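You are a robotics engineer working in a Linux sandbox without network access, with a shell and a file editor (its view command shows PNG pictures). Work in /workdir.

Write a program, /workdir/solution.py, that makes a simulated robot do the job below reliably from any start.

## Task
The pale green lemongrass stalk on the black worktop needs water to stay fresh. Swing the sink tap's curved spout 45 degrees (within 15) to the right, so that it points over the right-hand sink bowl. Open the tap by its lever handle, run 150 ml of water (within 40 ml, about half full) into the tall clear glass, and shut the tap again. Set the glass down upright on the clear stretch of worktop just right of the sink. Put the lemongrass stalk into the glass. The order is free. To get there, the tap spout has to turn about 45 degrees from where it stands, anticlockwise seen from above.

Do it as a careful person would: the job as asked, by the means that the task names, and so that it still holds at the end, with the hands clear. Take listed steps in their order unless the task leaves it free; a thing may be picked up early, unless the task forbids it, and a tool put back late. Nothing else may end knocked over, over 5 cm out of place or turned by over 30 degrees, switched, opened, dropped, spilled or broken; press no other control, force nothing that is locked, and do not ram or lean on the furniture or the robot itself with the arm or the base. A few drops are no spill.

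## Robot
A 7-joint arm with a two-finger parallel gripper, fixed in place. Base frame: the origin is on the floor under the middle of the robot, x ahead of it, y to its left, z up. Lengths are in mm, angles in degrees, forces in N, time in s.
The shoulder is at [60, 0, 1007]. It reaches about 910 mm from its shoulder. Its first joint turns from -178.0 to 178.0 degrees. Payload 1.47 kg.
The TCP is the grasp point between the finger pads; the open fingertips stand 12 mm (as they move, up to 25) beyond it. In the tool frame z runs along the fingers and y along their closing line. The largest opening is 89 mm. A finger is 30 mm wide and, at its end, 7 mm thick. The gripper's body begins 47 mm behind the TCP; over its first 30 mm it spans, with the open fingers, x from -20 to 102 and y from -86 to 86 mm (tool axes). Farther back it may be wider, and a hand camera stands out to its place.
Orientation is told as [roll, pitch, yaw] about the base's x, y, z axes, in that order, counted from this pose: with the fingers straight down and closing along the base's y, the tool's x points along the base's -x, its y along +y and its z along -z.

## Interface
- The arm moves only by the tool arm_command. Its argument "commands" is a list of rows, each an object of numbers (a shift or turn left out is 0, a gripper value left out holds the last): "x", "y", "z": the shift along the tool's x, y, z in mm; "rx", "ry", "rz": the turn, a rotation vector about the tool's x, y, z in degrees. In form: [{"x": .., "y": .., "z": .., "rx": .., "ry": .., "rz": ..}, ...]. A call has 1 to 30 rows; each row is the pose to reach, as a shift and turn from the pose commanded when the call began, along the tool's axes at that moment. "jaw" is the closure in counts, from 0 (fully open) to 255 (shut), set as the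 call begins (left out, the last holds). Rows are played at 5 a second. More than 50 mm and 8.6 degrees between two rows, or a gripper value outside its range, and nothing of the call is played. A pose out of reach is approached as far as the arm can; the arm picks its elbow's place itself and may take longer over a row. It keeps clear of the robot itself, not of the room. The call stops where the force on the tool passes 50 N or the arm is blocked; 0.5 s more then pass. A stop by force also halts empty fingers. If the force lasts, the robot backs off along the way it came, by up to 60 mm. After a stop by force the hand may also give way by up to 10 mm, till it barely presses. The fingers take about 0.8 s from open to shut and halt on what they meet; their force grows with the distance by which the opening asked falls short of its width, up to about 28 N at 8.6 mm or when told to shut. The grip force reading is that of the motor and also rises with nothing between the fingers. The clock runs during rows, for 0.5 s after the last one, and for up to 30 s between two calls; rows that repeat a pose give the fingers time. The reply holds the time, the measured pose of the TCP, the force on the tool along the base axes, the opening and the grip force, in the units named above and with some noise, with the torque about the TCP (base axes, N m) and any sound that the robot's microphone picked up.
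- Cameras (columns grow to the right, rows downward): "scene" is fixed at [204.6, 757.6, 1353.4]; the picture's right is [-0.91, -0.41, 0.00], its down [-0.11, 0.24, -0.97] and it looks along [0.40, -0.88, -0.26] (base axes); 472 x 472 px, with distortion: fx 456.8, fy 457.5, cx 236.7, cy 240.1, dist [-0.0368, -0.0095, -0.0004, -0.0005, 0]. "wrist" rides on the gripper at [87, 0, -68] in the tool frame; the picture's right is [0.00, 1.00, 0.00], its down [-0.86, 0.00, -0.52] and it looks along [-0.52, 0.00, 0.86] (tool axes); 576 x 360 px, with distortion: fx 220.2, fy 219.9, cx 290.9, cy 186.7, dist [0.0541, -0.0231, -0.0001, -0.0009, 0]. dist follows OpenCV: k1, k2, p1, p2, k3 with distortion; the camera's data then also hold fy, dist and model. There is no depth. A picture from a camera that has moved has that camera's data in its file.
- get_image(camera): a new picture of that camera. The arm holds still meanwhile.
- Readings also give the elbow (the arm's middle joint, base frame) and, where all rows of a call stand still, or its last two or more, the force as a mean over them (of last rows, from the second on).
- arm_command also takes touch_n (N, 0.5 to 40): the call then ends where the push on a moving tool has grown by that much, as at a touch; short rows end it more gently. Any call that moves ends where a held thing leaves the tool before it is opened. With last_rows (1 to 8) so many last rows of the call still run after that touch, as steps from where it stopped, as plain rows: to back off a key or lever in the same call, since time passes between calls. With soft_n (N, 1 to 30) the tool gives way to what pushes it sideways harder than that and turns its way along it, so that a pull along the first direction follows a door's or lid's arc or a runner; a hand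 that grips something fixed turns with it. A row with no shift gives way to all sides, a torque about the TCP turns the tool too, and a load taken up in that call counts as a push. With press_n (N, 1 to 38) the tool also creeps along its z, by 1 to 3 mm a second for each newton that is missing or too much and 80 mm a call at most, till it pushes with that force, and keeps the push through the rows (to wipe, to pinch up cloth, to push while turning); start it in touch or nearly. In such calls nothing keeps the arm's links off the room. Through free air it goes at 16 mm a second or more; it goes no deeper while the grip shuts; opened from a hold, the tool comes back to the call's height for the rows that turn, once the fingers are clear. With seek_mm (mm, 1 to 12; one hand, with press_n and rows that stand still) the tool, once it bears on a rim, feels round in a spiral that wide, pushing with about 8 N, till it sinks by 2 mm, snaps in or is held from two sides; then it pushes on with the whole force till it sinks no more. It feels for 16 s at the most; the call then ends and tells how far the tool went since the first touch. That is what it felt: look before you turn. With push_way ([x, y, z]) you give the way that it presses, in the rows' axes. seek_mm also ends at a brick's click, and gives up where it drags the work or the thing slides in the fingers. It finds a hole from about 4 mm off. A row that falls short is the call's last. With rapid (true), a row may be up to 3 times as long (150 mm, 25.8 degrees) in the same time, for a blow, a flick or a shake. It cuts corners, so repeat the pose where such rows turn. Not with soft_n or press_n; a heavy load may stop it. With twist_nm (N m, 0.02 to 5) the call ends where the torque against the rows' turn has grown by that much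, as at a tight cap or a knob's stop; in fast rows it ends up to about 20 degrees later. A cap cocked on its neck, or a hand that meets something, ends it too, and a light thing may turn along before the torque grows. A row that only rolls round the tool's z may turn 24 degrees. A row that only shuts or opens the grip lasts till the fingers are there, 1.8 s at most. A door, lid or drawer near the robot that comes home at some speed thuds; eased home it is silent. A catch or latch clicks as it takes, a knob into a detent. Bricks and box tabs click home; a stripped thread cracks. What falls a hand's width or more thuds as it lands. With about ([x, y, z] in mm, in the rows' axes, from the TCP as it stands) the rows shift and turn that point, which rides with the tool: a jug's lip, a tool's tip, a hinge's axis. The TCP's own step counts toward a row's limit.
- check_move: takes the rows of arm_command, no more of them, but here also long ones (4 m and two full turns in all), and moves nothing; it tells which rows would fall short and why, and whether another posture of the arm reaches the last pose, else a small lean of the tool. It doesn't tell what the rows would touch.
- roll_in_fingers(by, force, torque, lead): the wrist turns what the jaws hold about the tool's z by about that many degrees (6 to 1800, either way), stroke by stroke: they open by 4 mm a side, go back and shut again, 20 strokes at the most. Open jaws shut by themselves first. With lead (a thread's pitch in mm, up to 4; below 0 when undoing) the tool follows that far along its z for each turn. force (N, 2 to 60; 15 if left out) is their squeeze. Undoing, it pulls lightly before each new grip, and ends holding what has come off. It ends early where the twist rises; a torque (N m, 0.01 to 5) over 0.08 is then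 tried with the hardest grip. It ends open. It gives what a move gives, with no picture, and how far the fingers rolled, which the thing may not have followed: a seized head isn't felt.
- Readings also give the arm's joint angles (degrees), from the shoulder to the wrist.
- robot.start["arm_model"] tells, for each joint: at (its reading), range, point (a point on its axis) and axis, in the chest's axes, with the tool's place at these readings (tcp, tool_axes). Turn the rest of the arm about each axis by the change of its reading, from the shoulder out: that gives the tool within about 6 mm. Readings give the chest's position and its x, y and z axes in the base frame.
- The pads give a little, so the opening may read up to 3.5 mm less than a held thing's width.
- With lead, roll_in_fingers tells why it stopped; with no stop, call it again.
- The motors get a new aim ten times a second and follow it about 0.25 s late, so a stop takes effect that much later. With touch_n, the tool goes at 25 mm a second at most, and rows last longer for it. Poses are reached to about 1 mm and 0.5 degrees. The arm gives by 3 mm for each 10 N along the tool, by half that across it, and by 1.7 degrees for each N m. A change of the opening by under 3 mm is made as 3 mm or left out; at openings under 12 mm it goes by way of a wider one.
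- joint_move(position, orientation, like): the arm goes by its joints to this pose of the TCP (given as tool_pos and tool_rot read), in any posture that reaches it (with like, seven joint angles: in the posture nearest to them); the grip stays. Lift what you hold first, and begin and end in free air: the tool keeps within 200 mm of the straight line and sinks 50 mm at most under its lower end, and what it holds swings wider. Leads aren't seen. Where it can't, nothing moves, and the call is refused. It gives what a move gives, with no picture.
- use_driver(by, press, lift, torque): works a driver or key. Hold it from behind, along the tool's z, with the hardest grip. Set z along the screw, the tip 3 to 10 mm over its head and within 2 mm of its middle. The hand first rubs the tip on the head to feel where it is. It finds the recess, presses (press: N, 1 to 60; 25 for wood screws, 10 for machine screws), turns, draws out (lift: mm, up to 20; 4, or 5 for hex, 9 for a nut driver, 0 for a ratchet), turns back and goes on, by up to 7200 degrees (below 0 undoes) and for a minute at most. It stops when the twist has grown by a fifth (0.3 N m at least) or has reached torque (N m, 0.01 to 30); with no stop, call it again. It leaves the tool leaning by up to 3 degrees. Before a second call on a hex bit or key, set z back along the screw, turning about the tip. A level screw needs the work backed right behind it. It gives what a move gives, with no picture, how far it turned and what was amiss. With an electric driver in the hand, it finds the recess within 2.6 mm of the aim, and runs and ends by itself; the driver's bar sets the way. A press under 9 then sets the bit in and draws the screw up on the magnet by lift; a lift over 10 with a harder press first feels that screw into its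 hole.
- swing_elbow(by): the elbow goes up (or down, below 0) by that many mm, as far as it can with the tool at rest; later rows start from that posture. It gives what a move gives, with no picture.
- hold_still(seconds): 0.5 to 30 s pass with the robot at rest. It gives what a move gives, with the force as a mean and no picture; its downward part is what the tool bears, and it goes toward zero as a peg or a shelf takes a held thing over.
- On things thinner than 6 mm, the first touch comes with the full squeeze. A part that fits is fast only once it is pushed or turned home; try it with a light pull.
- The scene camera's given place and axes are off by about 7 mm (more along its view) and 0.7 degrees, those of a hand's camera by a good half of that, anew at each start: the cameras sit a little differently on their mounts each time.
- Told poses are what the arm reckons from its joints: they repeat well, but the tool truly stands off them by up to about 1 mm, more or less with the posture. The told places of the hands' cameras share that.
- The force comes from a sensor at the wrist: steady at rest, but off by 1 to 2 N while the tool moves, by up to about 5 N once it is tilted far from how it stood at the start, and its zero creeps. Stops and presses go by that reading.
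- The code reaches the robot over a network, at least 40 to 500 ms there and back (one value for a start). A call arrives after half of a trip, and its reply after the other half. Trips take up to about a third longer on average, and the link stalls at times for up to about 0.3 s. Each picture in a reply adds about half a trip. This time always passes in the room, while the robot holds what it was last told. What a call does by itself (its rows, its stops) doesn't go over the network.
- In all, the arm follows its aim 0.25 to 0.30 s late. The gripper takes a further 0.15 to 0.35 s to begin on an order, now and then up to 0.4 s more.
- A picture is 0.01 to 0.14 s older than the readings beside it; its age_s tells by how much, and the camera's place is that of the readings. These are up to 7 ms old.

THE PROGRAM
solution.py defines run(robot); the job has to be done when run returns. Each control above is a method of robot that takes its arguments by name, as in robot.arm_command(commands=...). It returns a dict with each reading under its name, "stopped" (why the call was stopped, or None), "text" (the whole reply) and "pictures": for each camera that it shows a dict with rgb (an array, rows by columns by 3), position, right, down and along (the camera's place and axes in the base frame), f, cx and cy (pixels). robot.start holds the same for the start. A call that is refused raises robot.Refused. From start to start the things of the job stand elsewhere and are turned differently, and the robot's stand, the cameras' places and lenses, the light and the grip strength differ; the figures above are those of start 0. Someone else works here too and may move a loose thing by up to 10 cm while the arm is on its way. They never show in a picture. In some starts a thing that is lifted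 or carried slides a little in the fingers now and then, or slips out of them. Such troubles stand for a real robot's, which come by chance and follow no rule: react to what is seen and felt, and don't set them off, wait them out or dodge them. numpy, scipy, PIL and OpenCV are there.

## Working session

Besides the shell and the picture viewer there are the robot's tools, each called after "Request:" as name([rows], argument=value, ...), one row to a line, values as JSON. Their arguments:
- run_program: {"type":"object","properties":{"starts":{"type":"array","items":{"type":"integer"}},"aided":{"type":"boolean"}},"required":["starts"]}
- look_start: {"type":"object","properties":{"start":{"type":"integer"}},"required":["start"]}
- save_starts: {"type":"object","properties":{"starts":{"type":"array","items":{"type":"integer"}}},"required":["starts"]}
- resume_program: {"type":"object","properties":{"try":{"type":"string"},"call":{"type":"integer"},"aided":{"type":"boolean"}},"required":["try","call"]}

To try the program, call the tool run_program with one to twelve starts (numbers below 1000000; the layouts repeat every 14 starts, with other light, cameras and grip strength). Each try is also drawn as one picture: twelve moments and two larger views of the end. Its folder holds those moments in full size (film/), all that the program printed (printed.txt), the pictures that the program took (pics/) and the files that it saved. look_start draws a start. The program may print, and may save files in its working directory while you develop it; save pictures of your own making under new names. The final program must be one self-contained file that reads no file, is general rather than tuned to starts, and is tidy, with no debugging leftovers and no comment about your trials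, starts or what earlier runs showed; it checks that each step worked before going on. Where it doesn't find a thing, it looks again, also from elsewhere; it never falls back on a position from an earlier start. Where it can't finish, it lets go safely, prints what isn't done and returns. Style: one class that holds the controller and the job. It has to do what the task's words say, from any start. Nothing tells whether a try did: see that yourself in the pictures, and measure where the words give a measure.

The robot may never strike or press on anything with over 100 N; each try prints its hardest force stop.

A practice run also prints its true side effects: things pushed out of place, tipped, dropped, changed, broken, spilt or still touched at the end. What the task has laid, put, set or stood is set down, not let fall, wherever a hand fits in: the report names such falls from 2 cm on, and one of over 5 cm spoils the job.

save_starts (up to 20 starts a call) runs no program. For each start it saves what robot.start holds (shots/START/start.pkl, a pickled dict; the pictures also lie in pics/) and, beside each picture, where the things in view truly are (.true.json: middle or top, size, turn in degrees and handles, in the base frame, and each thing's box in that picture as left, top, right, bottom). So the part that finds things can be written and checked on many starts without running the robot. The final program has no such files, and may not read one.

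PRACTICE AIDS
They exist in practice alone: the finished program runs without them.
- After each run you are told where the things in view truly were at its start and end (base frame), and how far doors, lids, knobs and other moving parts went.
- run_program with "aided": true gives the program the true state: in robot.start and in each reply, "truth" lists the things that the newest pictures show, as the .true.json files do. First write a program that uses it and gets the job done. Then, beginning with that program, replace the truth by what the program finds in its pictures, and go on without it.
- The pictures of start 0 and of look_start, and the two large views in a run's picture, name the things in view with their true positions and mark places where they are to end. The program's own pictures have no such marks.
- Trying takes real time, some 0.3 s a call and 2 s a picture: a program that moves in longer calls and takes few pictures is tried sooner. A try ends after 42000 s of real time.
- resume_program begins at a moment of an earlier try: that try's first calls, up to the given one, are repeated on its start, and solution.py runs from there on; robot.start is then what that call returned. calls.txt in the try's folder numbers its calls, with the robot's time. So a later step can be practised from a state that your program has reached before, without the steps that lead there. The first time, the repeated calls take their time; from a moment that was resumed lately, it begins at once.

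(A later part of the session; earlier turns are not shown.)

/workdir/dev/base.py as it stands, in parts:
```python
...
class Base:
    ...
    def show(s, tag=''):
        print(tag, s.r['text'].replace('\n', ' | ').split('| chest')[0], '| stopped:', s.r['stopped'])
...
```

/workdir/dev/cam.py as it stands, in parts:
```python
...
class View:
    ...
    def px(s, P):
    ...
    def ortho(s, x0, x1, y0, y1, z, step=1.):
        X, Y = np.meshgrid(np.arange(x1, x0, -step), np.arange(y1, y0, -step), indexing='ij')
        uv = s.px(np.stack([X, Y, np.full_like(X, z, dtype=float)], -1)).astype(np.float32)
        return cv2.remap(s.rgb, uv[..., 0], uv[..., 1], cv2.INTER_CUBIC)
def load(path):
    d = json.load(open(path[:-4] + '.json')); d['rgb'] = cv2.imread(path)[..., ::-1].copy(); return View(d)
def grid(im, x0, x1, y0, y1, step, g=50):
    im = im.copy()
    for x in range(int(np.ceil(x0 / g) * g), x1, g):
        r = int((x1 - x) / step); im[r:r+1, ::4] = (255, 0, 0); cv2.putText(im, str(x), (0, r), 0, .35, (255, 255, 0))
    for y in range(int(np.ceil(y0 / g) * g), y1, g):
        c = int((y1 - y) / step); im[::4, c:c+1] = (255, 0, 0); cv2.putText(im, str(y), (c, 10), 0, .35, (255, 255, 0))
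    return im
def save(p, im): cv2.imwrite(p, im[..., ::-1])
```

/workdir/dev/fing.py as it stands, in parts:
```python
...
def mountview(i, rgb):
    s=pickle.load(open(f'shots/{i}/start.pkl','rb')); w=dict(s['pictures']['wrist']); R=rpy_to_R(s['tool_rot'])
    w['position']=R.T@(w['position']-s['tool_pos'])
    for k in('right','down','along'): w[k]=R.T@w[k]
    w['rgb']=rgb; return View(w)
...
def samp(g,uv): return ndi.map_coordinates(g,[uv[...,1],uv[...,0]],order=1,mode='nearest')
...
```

View /workdir/tmp/m.png

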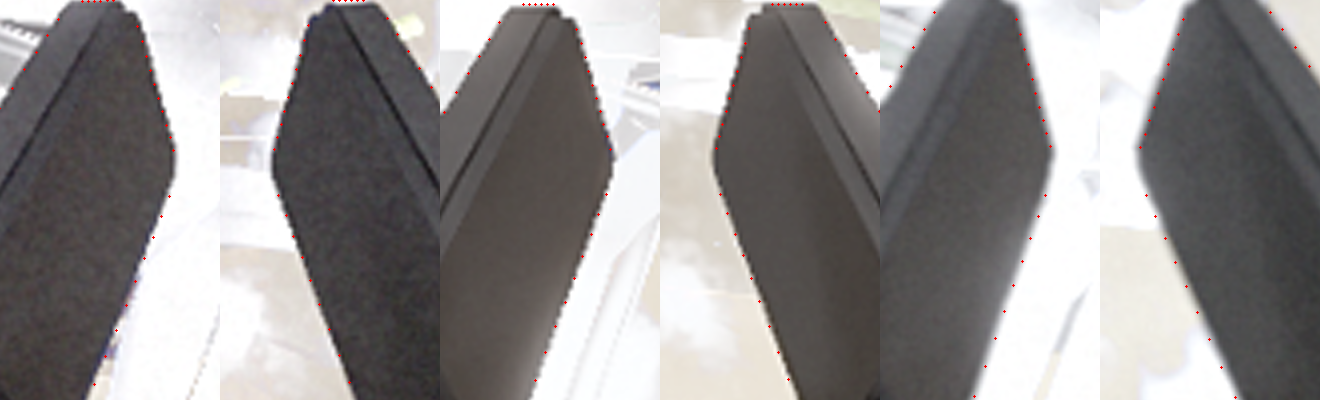

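```bash
cd /workdir; cat > dev/cal.py <<'EOF'
import sys,glob,json,pickle,itertools; sys.path.insert(0,'dev')
from fing import *
import copy
np.set_printoptions(precision=2,suppress=True,linewidth=170)
def truth(i):
    T={t['name']:t for t in json.load(open(f'shots/{i}/pics/000_scene.true.json'))['things']}
    return T
def adj(v,h):
    w=copy.copy(v); w.o=v.o+h[:3]@v.A; w.A=Rot.from_rotvec(h[3:],degrees=True).as_matrix().T@v.A; return w
def measure(v,g,P,Tn,N,rng,ridge=False):
    u=v.px(P); t=v.px(P+Tn)-u; n=np.c_[t[:,1],-t[:,0]]; n/=np.linalg.norm(n,axis=1)[:,None]+1e-9
    n*=np.sign(((v.px(P+N)-u)*n).sum(1))[:,None]
    s=np.arange(-rng,rng+.01,.25); q=u[:,None]+s[None,:,None]*n[:,None]
    if ridge: pr=2*samp(g,q)-samp(g,q+3*n[:,None])-samp(g,q-3*n[:,None])
    else: pr=samp(g,q+n[:,None])-samp(g,q-n[:,None])
    pr=ndi.gaussian_filter1d(pr,2,axis=1); k=pr.argmax(1)
    ok=(pr.max(1)>20)&(k>0)&(k<len(s)-1)&(u[:,0]>6)&(u[:,0]<570)&(u[:,1]>6)&(u[:,1]<354)&~((u[:,1]>215)&(u[:,0]>50)&(u[:,0]<520)&(not v.tool))
    return ok,q[np.arange(len(k)),k],n
def sink(m,off):
    x0,x1,y0,y1,z=m; P=[];N=[]
    for t in np.linspace(.06,.94,30): P+=[(x0,y0+t*(y1-y0),z),(x1,y0+t*(y1-y0),z)]; N+=[(1,0,0),(-1,0,0)]
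    for t in np.linspace(.08,.92,24): P+=[(x0+t*(x1-x0),y0,z),(x0+t*(x1-x0),y1,z)]; N+=[(0,1,0),(0,-1,0)]
    N=np.array(N,float); return np.array(P)+off,np.cross(N,[0,0,1.]),N
def rings(m,c):
    a=np.linspace(0,2*np.pi,24,endpoint=False); N=np.c_[np.cos(a),np.sin(a),0*a]
    return np.r_[c+m[0]*N+[0,0,m[1]],c+m[2]*N+[0,0,m[3]]],np.cross(np.r_[N,N],[0,0,1.]),np.r_[N,N]
def fingers(m):
    inner,outer,tip,ptip,xh,xl=m; E=[]
    for s in(-1,1):
        for y in np.linspace(3,6,5): E.append([(xh,s*(44.4+y),tip),(0,1,0),(0,0,1)])
        for x in np.linspace(-11,11,10): E.append([(x,s*inner,ptip),(1,0,0),(0,-s,0)])
        for z in np.linspace(-16,7,10): E.append([(xl,s*inner,z),(0,0,1),(0,-s,0)])
        for z in np.linspace(-3,9,8): E.append([(xh,s*outer,z),(0,0,1),(0,s,0)])
    E=np.array(E,float); return E[:,0],E[:,1],E[:,2]
if __name__=='__main__':
  D=[]
  for i in range(7):
    T=truth(i); off=np.array(T['tap spout']['pivot'])-[810,262,962]; c=np.array(T['tall glass']['centre'])*[1,1,0]
    V=[load(f) for f in sorted(glob.glob(f'runs/011_start{i}/pics/*wrist.png'))]
    for v in V: v.g=v.rgb.mean(2); v.tool=False
    m=mountview(i,np.max([v.rgb for v in V],0)); m.g=m.rgb.mean(2); m.tool=True
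    D.append((off,c,V,m))
  x=np.r_[346,850,-270,650,872, 35,994,26,876, 44.4,51.4,12,11.5,15,-15, np.zeros(42)]
  x0=x.copy()
  for i,d in enumerate([[2.7,4.9,1],[-.8,1.1,0],[2.8,-.3,0],[-2.2,3.9,2],[-4.2,2.3,2],[-3.7,-5.3,1],[-2.3,-4.7,8]]): x[15+6*i:18+6*i]=D[i][3].A@d
  for rng,usef in((8,0),(5,0),(3,0),(2.5,0),(5,1),(2.5,1)):
    obs=[]
    for i,(off,c,V,m) in enumerate(D):
        h=x[15+6*i:21+6*i]
        for v in V:
            obs.append((i,v,0)+measure(adj(v,h),v.g,*sink(x[:5],off),rng))
            obs.append((i,v,1)+measure(adj(v,h),v.g,*rings(x[5:9],c),rng,True))
        if usef: obs.append((i,m,2)+measure(adj(m,h),m.g,*fingers(x[9:15]),rng))
    def res(x,split=False):
        r=[]; F=fingers(x[9:15])[0]; M=[(sink(x[:5],d[0])[0],rings(x[5:9],d[1])[0],F) for d in D]
        for i,v,k,ok,q,n in obs: r.append((((adj(v,x[15+6*i:21+6*i]).px(M[i][k])-q)*n).sum(1))[ok])
        if split: return [np.median(np.abs(np.concatenate([a for a,o in zip(r,obs) if o[2]==k]+[[0]]))) for k in range(3)]
        return np.concatenate(r+[(x-x0)[:9]*.01,(x-x0)[9:15]*.3,(x-x0)[15:]*np.tile([.1,.1,.1,1,1,1],7)])
    x=opt.least_squares(res,x,loss='cauchy',f_scale=.7,max_nfev=12).x
    print(rng,x[:15],res(x,True))
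    if rng==2.5: print(x[15:].reshape(7,6))
  np.save('tmp/cal.npy',x)
EOF
time python3 dev/cal.py
```

```text
8 [ 350.22  856.91 -277.27  647.93  873.82   34.85  993.91   27.64  880.72   44.4    51.4    12.     11.5    15.    -15.  ] [np.float64(0.5760510555994288), np.float64(0.3058584279261456), np.float64(0.0)]
5 [ 350.45  860.04 -278.1   643.62  870.99   34.83  994.4    27.77  881.4    44.4    51.4    12.     11.5    15.    -15.  ] [np.float64(0.40423260407945616), np.float64(0.1633879991329033), np.float64(0.0)]
3 [ 350.59  859.65 -278.    639.18  871.05   34.84  993.76   27.78  880.74   44.4    51.4    12.     11.5    15.    -15.  ] [np.float64(0.36598733463762523), np.float64(0.17519864102681681), np.float64(0.0)]
2.5 [ 350.75  859.51 -278.06  638.61  870.88   34.83  993.46   27.79  880.4    44.4    51.4    12.     11.5    15.    -15.  ] [np.float64(0.30529248822510635), np.float64(0.21842568212852553), np.float64(0.0)]
[[ 4.08 -4.48  0.52  0.23  0.07 -0.16]
 [ 2.    1.63  0.6  -0.26  0.01 -0.33]
 [ 1.48 -2.09 -2.72 -0.4  -0.02  0.27]
 [ 2.34 -0.62  4.05  0.11  0.13 -0.34]
 [ 3.93 -0.4   7.59 -0.43  0.02  0.34]
 [-4.53 -0.49  4.51 -0.52 -0.13 -0.03]
 [-6.36 -6.14  9.47 -0.57  0.17 -0.08]]
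5 [ 350.65  859.56 -277.99  638.54  870.91   34.85  993.69   27.8   880.5    44.64   52.02   11.14   11.38   14.71  -14.82] [np.float64(0.42495164913188144), np.float64(0.23912396392786503), np.float64(0.2010331126913594)]
2.5 [ 350.62  859.16 -278.06  638.02  871.34   34.84  993.62   27.81  880.44   44.33   51.67   10.72   10.92   15.12  -14.2 ] [np.float64(0.32218270258197146), np.float64(0.24149035429590296), np.float64(0.2201972653129372)]
[[ 4.69 -3.84  0.51  0.31  0.02 -0.19]
 [ 0.62  0.09 -0.35 -0.48  0.16 -0.25]
 [-0.14 -2.6  -2.74 -0.43  0.09  0.32]
 [ 3.55 -0.45  4.44  0.15  0.02 -0.39]
 [ 2.29 -0.56  6.6  -0.49  0.19  0.41]
 [-5.3   0.55  4.45 -0.4  -0.05 -0.04]
 [-6.05 -5.93  9.51 -0.53  0.13 -0.11]]
real	0m21.636s
user	0m25.545s
sys	0m0.140s
```

```bash
cd /workdir; python3 - <<'EOF'
import sys; sys.path.insert(0,'dev')
from cal import *
x=np.load('tmp/cal.npy'); h0=x[15:21]; h2=x[27:33]
v=adj(load('runs/011_start2/pics/002_wrist.png'),h2); v.o=v.o-[50,-50,0]
B=(230,940,-330,700)
a=grid(v.ortho(*B,872,1.25),*B,1.25)
u=adj(load('runs/004_start0/pics/007_wrist.png'),h0); B=(380,780,-260,200); b=grid(u.ortho(*B,700,1.),*B,1.)
def side(v,th):
    Z,U=np.meshgrid(np.arange(1270,860,-1.),np.arange(-30,230,1.),indexing='ij'); d=np.array([-np.cos(np.radians(th)),-np.sin(np.radians(th)),0])
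    uv=v.px(np.array([810,262,0.])+U[...,None]*d+Z[...,None]*np.array([0,0,1.])).astype(np.float32); im=cv2.remap(v.rgb,uv[...,0],uv[...,1],cv2.INTER_CUBIC)
    for k in range(0,230,50): im[::5,k+30]=(255,0,0)
    for k in range(900,1270,50): im[1270-k,::5]=(255,0,0); cv2.putText(im,str(k),(0,1270-k),0,.3,(255,255,0))
    return im
c=side(load('runs/005_start0/pics/000_scene.png'),0)
M=np.zeros((570,824+460+260,3),np.uint8); M[:a.shape[0],:824]=a; M[:400,824:1284]=b; M[:410,1284:]=c
save('tmp/m.png',M)
w=adj(load('runs/007_start0/pics/059_wrist.png'),h0); print('lever top',w.on([[286,162]],810,0), w.on([[282,240]],810,0))
w=adj(load('runs/007_start0/pics/061_wrist.png'),h0); print('lever top',w.on([[282,252]],810,0))
EOF
```

```text
lever top [[ 810.    194.85 1026.56]] [[810.   199.73 939.09]]
lever top [[ 810.    195.39 1026.68]]
```

View /workdir/tmp/m.png

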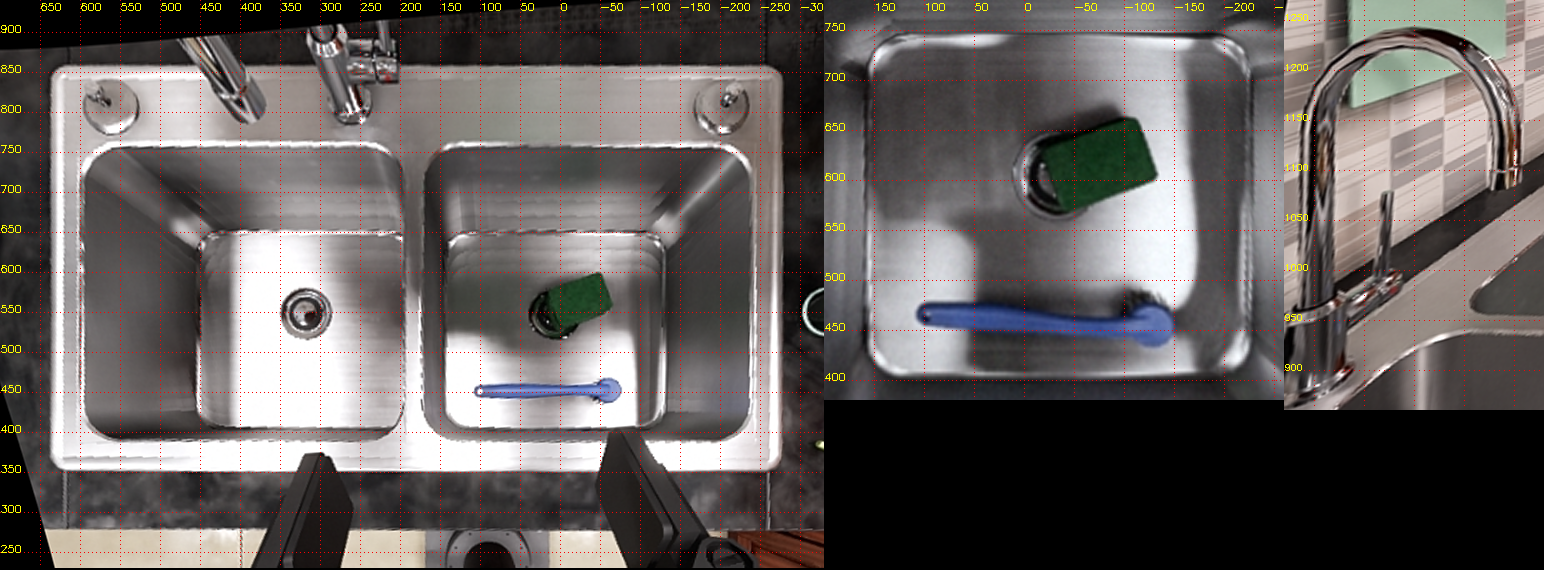

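```bash
cd /workdir; cat > dev/main.py <<'EOF'
"""Swing the tap's spout, half fill the glass, set it on the worktop and stand the lemongrass in it.

Lengths are in mm, angles in degrees, forces in N. The hand is posed by its TCP, a heading (the side its
camera is on, seen from above) and a tilt (how far the fingers lean that way from straight down).
"""
import itertools

import cv2
import numpy as np
from scipy import ndimage, optimize
from scipy.spatial import cKDTree
from scipy.spatial.transform import Rotation

UP = np.array([0.0, 0.0, 1.0])
TOOL_DOWN = np.diag([-1.0, 1.0, -1.0])

# The arm and the hand.
SHOULDER = np.array([60.0, 0.0, 1007.0])
WRIST_BEHIND, WRIST_ASIDE, WRIST_REACH = 247.0, 76.0, 640.0
WRIST_TURN = 167.0
OPEN = 88.8

# The sink unit, measured from the tap's axis: x toward the wall, y to the left.
WORKTOP_Z, BOWL_Z = 870.0, 700.0
SINK_X, SINK_Y, SINK_Z = (-459.4, 49.2), (-540.0, 376.0), 871.3
BOWL_X, BOWL_Y = (-420.0, -50.0), (-500.0, -90.0)
WORKTOP_FRONT = -530.0
STRETCH_MIDDLE, STRETCH_HALF = (-310.0, -732.0), (130.0, 100.0)
SPOUT_RADIUS, SPOUT_GRIP_Z, SPOUT_WIDTH, ARCH_Z = 190.0, 1110.0, 26.0, 1137.0
LEVER_Y, LEVER_AXIS_Z, LEVER_GRIP, LEVER_ARM, LEVER_WIDTH = -65.0, 922.0, 78.0, 88.0, 12.0
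FLOW_PER_DEGREE, LEVER_PLAY = 2.75, 4.0

# The glass (its bright rings as radius and height) and the stalk.
GLASS_HEIGHT, GLASS_RADIUS, GLASS_FLOOR = 125.0, 36.0, 12.0
GLASS_RINGS = ((34.8, 123.7), (27.8, 10.5))
STALK_LENGTH, STALK_WIDTH = 220.0, 13.0

# The job.
SPOUT_GOAL, WATER_GOAL = 49.0, 150.0
GLASS_GRIP_DEPTH = 20.0
STALK_ELEVATION = 76.0


class Trouble(Exception):
    """A step did not work."""


def level(heading):
    """The level unit vector of a heading."""
    a = np.radians(heading)
    return np.stack([np.cos(a), np.sin(a), 0.0 * a], -1)


def at_height(point, z):
    return np.array([point[0], point[1], z], float)


def bearing(point):
    """The heading from the shoulder to a point."""
    return float(np.degrees(np.arctan2(point[1] - SHOULDER[1], point[0] - SHOULDER[0])))


def tool_axes(heading, tilt):
    """The tool's x, y and z as columns."""
    turn = Rotation.from_euler("yz", [tilt, heading + 180.0], degrees=True)
    return turn.as_matrix() @ TOOL_DOWN


def reachable(point, heading, tilt):
    fingers = tool_axes(heading, tilt)[:, 2]
    arm = point - WRIST_BEHIND * fingers - SHOULDER
    along = arm @ fingers
    return np.hypot(np.linalg.norm(arm - along * fingers) - WRIST_ASIDE, along) < WRIST_REACH


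def within_reach(point, heading, tilt):
    """The point, drawn in toward the shoulder as far as is needed to reach it."""
    point = np.array(point, float)
    for _ in range(100):
        if reachable(point, heading, tilt):
            break
        point = point - 4.0 * level(bearing(point))
    return point


def fingertip(opening):
    """How far the fingertips stand beyond the TCP."""
    return 24.5 - 13.0 * (opening / OPEN) ** 2.4


def hand_points(opening):
    """Points on the outside of the fingers, the gripper, its camera and the wrist, in the tool frame."""
    half = opening / 2
    knuckle = 52.0 + 0.77 * half
    boxes = [((-15, 15), (-half - 14, half + 14), (-25, 0, fingertip(opening))),
             ((-7, 7), (-knuckle, knuckle), (-65, -45)),
             ((-26, 0, 26), (-50, 0, 50), (-50, -100)),
             ((-58,), (-20, 20), (-85, -125)),
             ((60, 85, 110), (-22, 22), (-68, -105)),
             ((-40, 0, 40), (-42, 0, 42), (-150, -200, -250))]
    return np.array([p for box in boxes for p in itertools.product(*box)], float)


def sample(image, pixels):
    """An image's values at pixel places of any shape."""
    flat = np.clip(pixels, -9, 9999).reshape(-1, 2).astype(np.float32)
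    count = len(flat)
    flat = np.resize(flat, (-(-count // 1024), 1024, 2))
    values = cv2.remap(image, flat, None, cv2.INTER_LINEAR, borderMode=cv2.BORDER_CONSTANT)
    return values.reshape(-1, *image.shape[2:])[:count].reshape(pixels.shape[:-1] + image.shape[2:])


def plane(middle, half, step, z):
    """A square grid of points at a height."""
    ticks = np.arange(-half, half + step / 2, step)
    x, y = np.meshgrid(middle[0] + ticks, middle[1] + ticks, indexing="ij")
    return np.stack([x, y, np.full_like(x, z)], -1)


class LemongrassJob:
    """The controller and the job."""

    def __init__(self, robot):
        self.robot = robot
        self.reading = robot.start
        self.pos = np.array(robot.start["tool_pos"], float)
        self.heading, self.tilt = None, 0.0
        self.mount = np.zeros(6)
        self.balance = np.ones(3, np.float32)
        self.sink = None
        self.views = []
        self.clutter = np.empty((0, 3))
        self.glass = None
        self.stalk = None
        self.held = None

    # ------------------------------------------------------------------ seeing

    def picture(self, shot):
        """A wrist picture with its camera, the tool's pose and a mask of what the hand does not hide."""
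        tool = Rotation.from_euler("xyz", self.reading["tool_rot"], degrees=True).as_matrix() @ TOOL_DOWN
        view = {"rgb": np.asarray(shot["rgb"], np.float32), "origin": np.array(shot["position"], float),
                "axes": np.array([shot["right"], shot["down"], shot["along"]], float),
                "focal": np.array([shot["f"], shot.get("fy", shot["f"])]), "centre": np.array([shot["cx"], shot["cy"]]),
                "dist": np.array(shot.get("dist", np.zeros(5)), float),
                "tcp": np.array(self.reading["tool_pos"], float), "tool": tool, "opening": self.reading["gripper_width"]}
        view["grey"] = view["rgb"].mean(2)
        self.mask_hand(view)
        return view

    def look(self):
        return self.picture(self.robot.get_image(camera="wrist")["pictures"]["wrist"])

    def mask_hand(self, view, margin=2.0):
        half = view["opening"] / 2
        clear = np.ones(view["grey"].shape, np.float32)
        tip = fingertip(view["opening"]) + margin
        for side in (-1, 1):
            finger = itertools.product((-16, 16), (side * (half - margin), side * (half + 12 + margin)), (tip, -25))
            knuckle = itertools.product((-16, 16), (side * (half - 12), side * (half + 45)), (-20, -45))
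            for part in (finger, knuckle):
                corners = self.project(view, view["tcp"] + np.array(list(part), float) @ view["tool"].T)
                cv2.fillConvexPoly(clear, cv2.convexHull(corners.astype(np.int32)), 0.0)
        view["clear"] = clear

    def project(self, view, points, mount=None):
        """Pixel places of points, seen by the camera as it truly sits on its mount."""
        mount = self.mount if mount is None else mount
        origin = view["origin"] + mount[:3] @ view["axes"]
        axes = Rotation.from_rotvec(mount[3:], degrees=True).as_matrix().T @ view["axes"]
        seen = (points - origin) @ axes.T
        depth = np.maximum(seen[..., 2], 1.0)
        x, y = seen[..., 0] / depth, seen[..., 1] / depth
        k1, k2, p1, p2, k3 = view["dist"]
        r2 = np.minimum(x * x + y * y, 2.6)
        bend = 1 + r2 * (k1 + r2 * (k2 + r2 * k3))
        bent = np.stack([x * bend + p2 * r2 + 2 * x * (p1 * y + p2 * x) * (r2 < 2.6),
                         y * bend + p1 * r2 + 2 * y * (p1 * y + p2 * x) * (r2 < 2.6)], -1)
        return bent * view["focal"] + view["centre"]

    def colours(self, view, points):
        """White-balanced colours at points, and whether the picture shows each."""
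        pixels = self.project(view, points)
        return sample(view["rgb"], pixels) * self.balance, sample(view["clear"], pixels) > 0.99

    def place(self, x, y, z, sink=None):
        """Base-frame points from places measured along the sink unit."""
        sink = self.sink if sink is None else sink
        x, y, z = np.broadcast_arrays(x, y, z)
        return (np.array([sink[0], sink[1], 0.0]) + x[..., None] * level(sink[2])
                + y[..., None] * level(sink[2] + 90) + z[..., None] * UP)

    def along_sink(self, points):
        """The x and y of base-frame points along the sink unit."""
        offset = points - at_height(self.sink, 0.0)
        return offset @ level(self.sink[2]), offset @ level(self.sink[2] + 90)

    def sink_edges(self, sink):
        """Points on the sink's outline, the edges' directions, and the ways to their bright side."""
        xs, ys = np.linspace(SINK_X[0] + 35, SINK_X[1] - 35, 24), np.linspace(SINK_Y[0] + 35, SINK_Y[1] - 35, 36)
        sides = [(SINK_X[0], ys, 0), (SINK_X[1], ys, 180), (xs, SINK_Y[0], 90), (xs, SINK_Y[1], 270)]
        points = [self.place(x, y, SINK_Z, sink) for x, y, _ in sides]
        inward = np.concatenate([np.tile(level(sink[2] + side[2]), (len(p), 1)) for side, p in zip(sides, points)])
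        return np.concatenate(points), np.cross(inward, UP), inward

    @staticmethod
    def finger_edges(view):
        """The same for the outline of the open fingers."""
        inner = view["opening"] / 2
        edges = []
        for side in (-1, 1):
            edges += [((15.1, side * (inner + y), 10.8), (0, 1, 0), (0, 0, 1)) for y in np.linspace(3, 6, 5)]
            edges += [((x, side * inner, 10.9), (1, 0, 0), (0, -side, 0)) for x in np.linspace(-11, 11, 8)]
            edges += [((-14.2, side * inner, z), (0, 0, 1), (0, -side, 0)) for z in np.linspace(-16, 7, 8)]
            edges += [((15.1, side * (inner + 7.3), z), (0, 0, 1), (0, side, 0)) for z in np.linspace(-3, 9, 8)]
        points, along, bright = np.array(edges, float).transpose(1, 0, 2) @ view["tool"].T
        return points + view["tcp"], along, bright

    def match_edges(self, view, edges, span):
        """For each point of an outline: whether a dark-to-bright step is near it, its pixel, and its normal."""
        points, along, bright = edges
        pixels = self.project(view, points)
        tangent = self.project(view, points + along) - pixels
        normal = tangent[:, ::-1] * [1, -1] / (np.linalg.norm(tangent, axis=1, keepdims=True) + 1e-9)
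        normal *= np.sign(((self.project(view, points + bright) - pixels) * normal).sum(1, keepdims=True))
        steps = np.arange(-span, span + 0.01, 0.25)
        trials = pixels[:, None] + steps[:, None] * normal[:, None]
        rise = sample(view["grey"], trials + normal[:, None]) - sample(view["grey"], trials - normal[:, None])
        rise = ndimage.gaussian_filter1d(rise, 2, axis=1)
        best = rise.argmax(1)
        inside = ((pixels > span + 2) & (pixels < np.array(view["grey"].shape[::-1]) - span - 3)).all(1)
        found = inside & (rise.max(1) > 15) & (best > 0) & (best < len(steps) - 1)
        return found, trials[np.arange(len(best)), best], normal

    def calibrate_on_fingers(self):
        """A first guess of the camera's shift on its mount, from where the dark fingers show."""
        ticks = np.arange(-16.0, 16.1, 2.0)
        shifts = np.array(list(itertools.product(ticks, repeat=3)))
        score = 0.0
        for view in self.views:
            points, _, bright = self.finger_edges(view)
            moved = points - (shifts @ view["axes"])[:, None]
            outside, inside = (sample(view["grey"], self.project(view, moved + gap * bright, np.zeros(6)))
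                               for gap in (1.5, -1.5))
            score = score + np.clip(outside - inside, -60, 150).mean(1)
        self.mount = np.r_[shifts[score.argmax()], 0.0, 0.0, 0.0]
        for view in self.views:
            self.mask_hand(view)

    def search_sink(self):
        """The rough place and turn of the sink, whose steel outline is bright on the black worktop."""
        step, best = 5.0, (0.0, None)
        for turn in np.arange(-12.0, 12.1, 1.5):
            x, y = np.meshgrid(np.arange(-50, 1300, step), np.arange(-900, 1100, step), indexing="ij")
            grid = self.place(x, y, SINK_Z, (0.0, 0.0, turn))
            length, width = round((SINK_X[1] - SINK_X[0]) / step), round((SINK_Y[1] - SINK_Y[0]) / step)
            score = 0.0
            for view in self.views:
                rgb, shown = self.colours(view, grid)
                light = np.log(rgb.mean(2) + 10)
                for axis, (size, other) in enumerate(((length, width), (width, length))):
                    rise = np.clip(np.roll(light, -2, axis) - np.roll(light, 2, axis), -0.7, 0.7)
                    rise = rise * np.roll(shown, -2, axis) * np.roll(shown, 2, axis)
                    side = other * ndimage.uniform_filter1d(rise, other, 1 - axis, mode="constant", origin=-(other // 2))
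                    score = score + side - np.roll(side, -size, axis)
            score = score[:-length, :-width] / (1.4 * (length + width) * len(self.views))
            i, j = np.unravel_index(score.argmax(), score.shape)
            if score[i, j] > best[0]:
                tap = self.place(x[i, j] - SINK_X[0], y[i, j] - SINK_Y[0], 0.0, (0.0, 0.0, turn))
                best = (score[i, j], np.array([tap[0], tap[1], turn]))
        return best[1] if best[0] > 0.25 else None

    def fit_sink(self):
        """Fit the sink's place and the camera's mount together; tells whether the outline truly fits."""
        fingers = [self.finger_edges(view) for view in self.views]
        for span in (7.0, 4.0, 2.5, 2.5):
            marks = []
            for view, finger in zip(self.views, fingers):
                outline = self.sink_edges(self.sink)
                found, pixels, normal = self.match_edges(view, outline, span)
                found &= sample(view["clear"], self.project(view, outline[0])) > 0.99
                marks.append((view, None, found, pixels, normal))
                marks.append((view, finger[0], *self.match_edges(view, finger, span)))

            def misfit(guess):
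                outline = self.sink_edges(guess[6:])[0]
                errors = [((self.project(view, outline if points is None else points, guess[:6]) - pixels) * normal).sum(1)[found]
                          for view, points, found, pixels, normal in marks]
                return np.concatenate(errors + [guess[:6] * [0.1, 0.1, 0.1, 1.5, 1.5, 1.5]])

            fit = optimize.least_squares(misfit, np.r_[self.mount, self.sink], loss="cauchy", f_scale=0.7, diff_step=None)
            self.mount, self.sink = fit.x[:6], fit.x[6:]
        for view in self.views:
            self.mask_hand(view)
        steel = [self.colours(view, self.place(-12.0, np.linspace(-400, -130, 40), SINK_Z)) for view in self.views]
        steel = np.concatenate([rgb[shown] for rgb, shown in steel]) / self.balance
        if len(steel):
            tint = np.median(steel / steel.mean(1, keepdims=True).clip(1), axis=0)
            self.balance = (1 / tint).astype(np.float32)
        return sum(found.sum() for _, points, found, _, _ in marks if points is None) > 80 and np.median(np.abs(fit.fun)) < 0.8

    def ring_scores(self, view, centres, radius):
        """How well a thin pale ring shows round each centre (0 to 1), and how much of it is in sight."""
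        spokes = level(np.arange(0.0, 360.0, 10.0))
        gap = 2.0 + 1.6 * np.linalg.norm(centres.reshape(-1, 3).mean(0) - view["origin"]) / view["focal"][0]
        ring, shown = self.colours(view, centres[..., None, :] + radius * spokes)
        contrast = np.inf
        for side in (-gap, gap):
            beside, also = self.colours(view, centres[..., None, :] + (radius + side) * spokes)
            step = ring - beside
            contrast = np.minimum(contrast, np.abs(step.mean(-1)) + 1.5 * np.abs(step[..., 1] - step[..., 0]))
            shown &= also
        pale = (ring[..., 1] > 70) & (ring[..., 1] > 1.02 * ring[..., 0]) & (ring[..., 2] > 0.85 * ring[..., 1])
        score = (np.tanh(contrast / 40) * pale * shown).sum(-1) / np.maximum(shown.sum(-1), len(spokes) / 2)
        return score, shown.mean(-1)

    def glass_scores(self, views, feet):
        total, weight = 0.0, 0.0
        for view in views:
            for (radius, height), share in zip(GLASS_RINGS, (1.0, 0.4)):
                score, shown = self.ring_scores(view, feet + height * UP, radius)
                total, weight = total + share * score, weight + share * (shown > 0.3)
        return total / np.maximum(weight, 1.0)

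    def find_glass(self, views, near, spread):
        """The foot of the upright glass within spread of a place, or None."""
        feet = plane(near, spread, 3.0, near[2])
        rough = 0.0
        for view in views:
            rgb, shown = self.colours(view, plane(near, spread + 45, 3.0, near[2] + GLASS_RINGS[0][1]))
            green = rgb[..., 1] + 2 * (rgb[..., 1] - rgb[..., 0]).clip(-30, 30)
            ridge = np.clip(green - ndimage.median_filter(green, 7), -10, 40) * shown
            ring = np.abs(np.linalg.norm(plane((0, 0), 45, 3.0, 0.0), axis=-1) - GLASS_RINGS[0][0]) < 2.0
            rough = rough + cv2.matchTemplate(ridge.astype(np.float32), ring.astype(np.float32), cv2.TM_CCORR)
        peaks = np.argwhere(rough == ndimage.maximum_filter(rough, 7))
        peaks = peaks[np.argsort(-rough[tuple(peaks.T)])[:10]]
        best, foot = 0.0, None
        for peak in peaks:
            guess = feet[tuple(peak)]
            for half, step in ((4.5, 1.5), (1.5, 0.5)):
                trials = plane(guess, half, step, near[2]).reshape(-1, 3)
                scores = self.glass_scores(views, trials)
                guess = trials[scores.argmax()]
            if scores.max() > best:
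                best, foot = scores.max(), guess
        self.score = best
        return foot if best > 0.3 else None

    @staticmethod
    def stalk_coloured(rgb):
        red, green, blue = np.moveaxis(rgb, -1, 0)
        return (green > 60) & (blue < 0.88 * green) & (red < 1.03 * green) & (red > 0.78 * green)

    def find_stalk(self, view, near, spread):
        """The thick and the thin end of the stalk where it lies in full sight, or None."""
        grid = plane(near, spread, 1.5, WORKTOP_Z + STALK_WIDTH / 2)
        rgb, shown = self.colours(view, grid)
        mask = self.stalk_coloured(ndimage.gaussian_filter(rgb, (0.8, 0.8, 0))) & shown
        mask = ndimage.binary_opening(mask & ~ndimage.binary_dilation(ndimage.binary_opening(mask, np.ones((15, 15))), iterations=4), np.ones((2, 2)))
        labels, count = ndimage.label(mask)
        sizes = np.bincount(labels.ravel())[1:]
        for label in np.argsort(-sizes)[:4]:
            points = grid[labels == label + 1]
            if len(points) < 120:
                break
            for _ in range(2):
                middle = points.mean(0)
                way = np.linalg.svd(points - middle, full_matrices=False)[2][0]
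                offset = grid[mask] - middle
                points = grid[mask][(np.abs(offset @ np.cross(UP, way)) < 9) & (np.abs(offset @ way) < STALK_LENGTH)]
            ends = self.measure_stalk(view, middle, way)
            if ends is not None:
                return ends
        return None

    def measure_stalk(self, view, middle, way):
        """The stalk's ends along a line, thick end first, if a stalk of the right length lies there."""
        along, across = np.arange(-STALK_LENGTH, STALK_LENGTH, 1.0), np.arange(-14.0, 14.1, 0.25)
        aside = np.cross(UP, way)
        rgb, shown = self.colours(view, middle + along[:, None, None] * way + across[:, None] * aside)
        core = np.abs(across) < 2.6
        on = self.stalk_coloured(ndimage.gaussian_filter1d(rgb[:, core].mean(1), 1.0, axis=0)) & shown[:, core].all(1)
        runs, count = ndimage.label(ndimage.binary_closing(on, np.ones(25)))
        if not count:
            return None
        rows = np.flatnonzero(runs == np.bincount(runs)[1:].argmax() + 1)
        if abs(len(rows) - STALK_LENGTH) > 14 or on[rows].mean() < 0.7:
            return None
        body = rows[10:-10]
        green = rgb[body, :, 1]
        plain = shown[body].all(1) & (green[:, [0, 10, -11, -1]].max(1) < 0.65 * green[:, core].mean(1))
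        yellow = (green - rgb[body, :, 2]).clip(0)
        rise = ndimage.gaussian_filter1d(np.where(plain[:, None], green, 2 * yellow), (3.0), axis=1, order=1)
        left, right = across[rise[:, across < 0].argmax(1)], across[across > 0][rise[:, across > 0].argmin(1)]
        use = plain if min(plain[:80].sum(), plain[-80:].sum()) > 25 else np.ones(len(body), bool)
        first, last = use & (np.arange(len(body)) < 80), use & (np.arange(len(body)) >= len(body) - 80)
        taper = np.median((right - left)[last]) - np.median((right - left)[first])
        line = np.polyfit([along[body][first].mean(), along[body][last].mean()],
                          [np.median((right + left)[first]) / 2, np.median((right + left)[last]) / 2], 1)
        stations = along[rows].mean() + np.array([-0.5, 0.5]) * STALK_LENGTH
        ends = middle + stations[:, None] * way + np.polyval(line, stations)[:, None] * aside
        self.taper, self.length = taper, len(rows)
        return ends[::-1] if taper > 0 else ends

    def map_clutter(self):
        """Points that things on the worktop may fill: those that no picture shows bare black worktop behind."""
        x, y, z = np.meshgrid(np.arange(WORKTOP_FRONT + 10, 110, 10.0), np.arange(SINK_Y[0] - 640, SINK_Y[0], 10.0),
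                              np.arange(WORKTOP_Z + 30, WORKTOP_Z + 215, 12.0), indexing="ij")
        points = self.place(x, y, z)
        bare, covered = np.zeros(x.shape, bool), np.zeros(x.shape, int)
        for view in self.views:
            rgb, shown = self.colours(view, points)
            rays = points - view["origin"]
            behind_x, behind_y = self.along_sink(view["origin"] + rays * (WORKTOP_Z - view["origin"][2]) / rays[..., 2:])
            shown &= (behind_x > WORKTOP_FRONT + 5) & (behind_y < SINK_Y[0] - 5)
            light = rgb.max(-1)
            dark = (light < 0.45 * np.percentile(view["grey"], 92)) & (light - rgb.min(-1) < 14 + 0.2 * light)
            bare |= shown & dark
            covered += shown & ~dark
        filled = ndimage.binary_opening(~bare & (covered >= 2), np.ones((2, 2, 2)))
        labels, _ = ndimage.label(filled)
        standing = np.setdiff1d(labels[:, :, :3], [0])
        points = points[np.isin(labels, standing)]
        if self.glass is not None:
            points = points[np.linalg.norm((points - self.glass)[:, :2], axis=1) > GLASS_RADIUS + 10]
        self.clutter = points
EOF
cat > dev/test_see.py <<'EOF'
import sys,glob,json,pickle,time
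exec(open('dev/main.py').read())
np.set_printoptions(precision=1,suppress=True,linewidth=170)
class Fake:
    def __init__(s,i): s.start=pickle.load(open(f'shots/{i}/start.pkl','rb'))
def shot(f):
    d=json.load(open(f[:-4]+'.json')); d['rgb']=cv2.imread(f)[...,::-1].copy(); return d
def view(job,f,opening=88.8):
    st=job.robot.start; w=st['pictures']['wrist']; R=Rotation.from_euler('xyz',st['tool_rot'],degrees=True).as_matrix()@TOOL_DOWN
    A0=np.array([w['right'],w['down'],w['along']])@R; o0=R.T@(w['position']-st['tool_pos'])
    d=shot(f); R1=Rotation.from_matrix(np.array([d['right'],d['down'],d['along']]).T@A0).as_matrix()
    job.reading=dict(tool_pos=np.array(d['position'])-R1@o0,tool_rot=Rotation.from_matrix(R1@TOOL_DOWN.T).as_euler('xyz',degrees=True),gripper_width=opening)
    return job.picture(d)
def setup(i,fs):
    job=LemongrassJob(Fake(i)); V=[job.picture(job.robot.start['pictures']['wrist'])]+[view(job,f) for f in fs]
    job.views=V[:2]; job.calibrate_on_fingers(); job.sink=job.search_sink(); job.rough=job.sink.copy(); job.fit_sink(); job.views=V; job.ok=job.fit_sink(); return job
if __name__=='__main__':
  cal=np.load('tmp/cal.npy')[15:].reshape(7,6); out=[]
  for i in range(7):
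    t0=time.time(); T={t['name']:t for t in json.load(open(f'shots/{i}/pics/000_scene.true.json'))['things']}
    job=setup(i,sorted(glob.glob(f'runs/011_start{i}/pics/*wrist.png'))[1:]); P=np.r_[T['tap spout']['pivot'][:2],0]
    print(i,'rough',job.rough-P,'fit',job.sink-P,job.ok,'mount err',job.mount-cal[i],job.balance*100,round(time.time()-t0,1))
    mid=job.place(*STRETCH_MIDDLE,WORKTOP_Z); G=at_height(T['tall glass']['centre'],870)
    s=''
    for vs in [job.views[2:]]+[[v] for v in job.views[2:]]:
        g=job.find_glass(vs,mid,360); s+=f'{None if g is None else (g-G)[:2]} {job.score:.2f}  '
    print('  glass',s,round(time.time()-t0,1)); S=T['lemongrass stalk']; s=''
    for v in job.views[2:]:
        e=job.find_stalk(v,mid,400)
        s+='None ' if e is None else f"{(e.mean(0)-S['centre'])[:2]} {(np.degrees(np.arctan2(*(e[1]-e[0])[1::-1]))-S['yaw']+180)%360-180:.1f} tp{abs(job.taper):.1f} L{job.length} | "
    print('  stalk',s); job.glass=G; job.map_clutter()
    H=np.zeros((75,70),np.uint8); x,y=job.along_sink(job.clutter)
    np.maximum.at(H,(((120-x)/10).astype(int),((SINK_Y[0]+20-y)/10).astype(int)),(job.clutter[:,2]-840).astype(np.uint8))
    im=cv2.applyColorMap(cv2.resize(H,None,fx=5,fy=5,interpolation=0),cv2.COLORMAP_TURBO)
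    for c,r in(((-310,-1042),135),((-60,-672),35),((-30,-972),55)): cv2.circle(im,(int((SINK_Y[0]+20-c[1])/2),int((120-c[0])/2)),r//2,(255,255,255),1)
    out.append(im)
  cv2.imwrite('tmp/m.png',np.vstack([np.hstack(out[:4]),np.hstack(out[4:]+[out[0]*0])]))
EOF
python3 dev/test_see.py
```

```text
0 rough [4.4 3.  0. ] fit [-0.2  0.6 -0. ] True mount err [-0.   0.1 -0.1 -0.  -0.  -0. ] [ 98.4 100.3 101.4] 1.8
  glass [0.1 0.2] 0.96  [-0.4  0.2] 0.92  [0.1 0.2] 0.99  [0.1 0.7] 0.97   2.4
  stalk None [-0.5 -0.1] 0.6 tp4.0 L223 | None 
1 rough [4.4 3.  0. ] fit [ 1.1  0.5 -0.1] True mount err [ 0.1  0.1 -0.2  0.1 -0.1 -0.1] [ 97.8 100.7 101.6] 1.5
  glass [ 0.7 -0.1] 0.97  [1.2 0.4] 1.00  [0.2 0.9] 0.95  [ 0.2 -0.1] 0.99   2.0
  stalk None [ 1.1 -1.4] -0.1 tp3.2 L219 | [-0.  -0.6] -0.0 tp3.2 L223 | 
2 rough [-0.6 -2.   0. ] fit [0.3 0.9 0. ] True mount err [-0.  -0.  -0.2 -0.  -0.  -0.1] [ 96.8 100.  103.4] 1.5
  glass [1.3 0.7] 0.94  [0.3 1.7] 0.97  [2.3 0.7] 0.99  [0.8 1.7] 0.86   2.2
  stalk None None [-0.1 -0.2] 0.3 tp3.8 L226 | 
3 rough [-0.6 -7.   0. ] fit [-0.3 -1.4 -0.1] True mount err [-0.  -0.1  0.1 -0.1  0.1  0.1] [ 96.9 100.1 102.9] 1.5
  glass [-1.5 -0.9] 0.94  [-1.  -0.4] 0.92  [-1.  -1.4] 0.98  [-1.5 -0.4] 0.92   2.0
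  stalk [-0.9 -1.8] -0.2 tp3.5 L230 | [-0.4 -4.1] -0.3 tp3.1 L222 | [-2. -0.] -0.4 tp2.2 L228 | 
4 rough [-0.6  3.   0. ] fit [0.3 2.  0.1] True mount err [-0.   0.2 -0.4  0.1 -0.1 -0.2] [ 97.  100.7 102.4] 1.5
  glass [1.6 0.7] 0.99  [2.1 0.2] 0.98  [2.6 0.7] 1.00  [ 1.1 -0.3] 0.99   2.1
  stalk [2.3 2.7] 0.4 tp4.0 L225 | [ 3.2 -0.4] 178.4 tp3.2 L226 | [0.1 2.5] 0.7 tp3.2 L228 | 
5 rough [-0.6  3.   0. ] fit [ 0.4 -1.3 -0.1] True mount err [-0.   0.  -0.2  0.   0.   0.1] [100.6  99.1 100.4] 1.4
  glass [0.  0.6] 0.81  [-0.5 -0.9] 0.91  [-1.5  0.1] 0.79  [-1.   0.6] 0.78   2.0
  stalk [-1.  -0.4] 0.4 tp3.8 L228 | [ 1.3 -0.1] 0.5 tp3.2 L229 | [-0.7  0.1] 0.3 tp3.4 L226 | 
6 rough [ 4.4 -2.   0. ] fit [ 0.3 -0.8 -0.2] True mount err [ 1.2  0.8  1.8  0.1 -0.1 -0. ] [ 94.7 100.6 105.2] 1.5
  glass [-1.3  0.1] 0.97  [-0.8  0.1] 0.98  [-2.3  0.1] 0.99  [-1.3 -0.4] 0.96   2.1
  stalk [ 0.9 -0.6] 0.1 tp4.0 L225 | None [ 1.8 -1.5] 0.1 tp3.0 L218 | 
```

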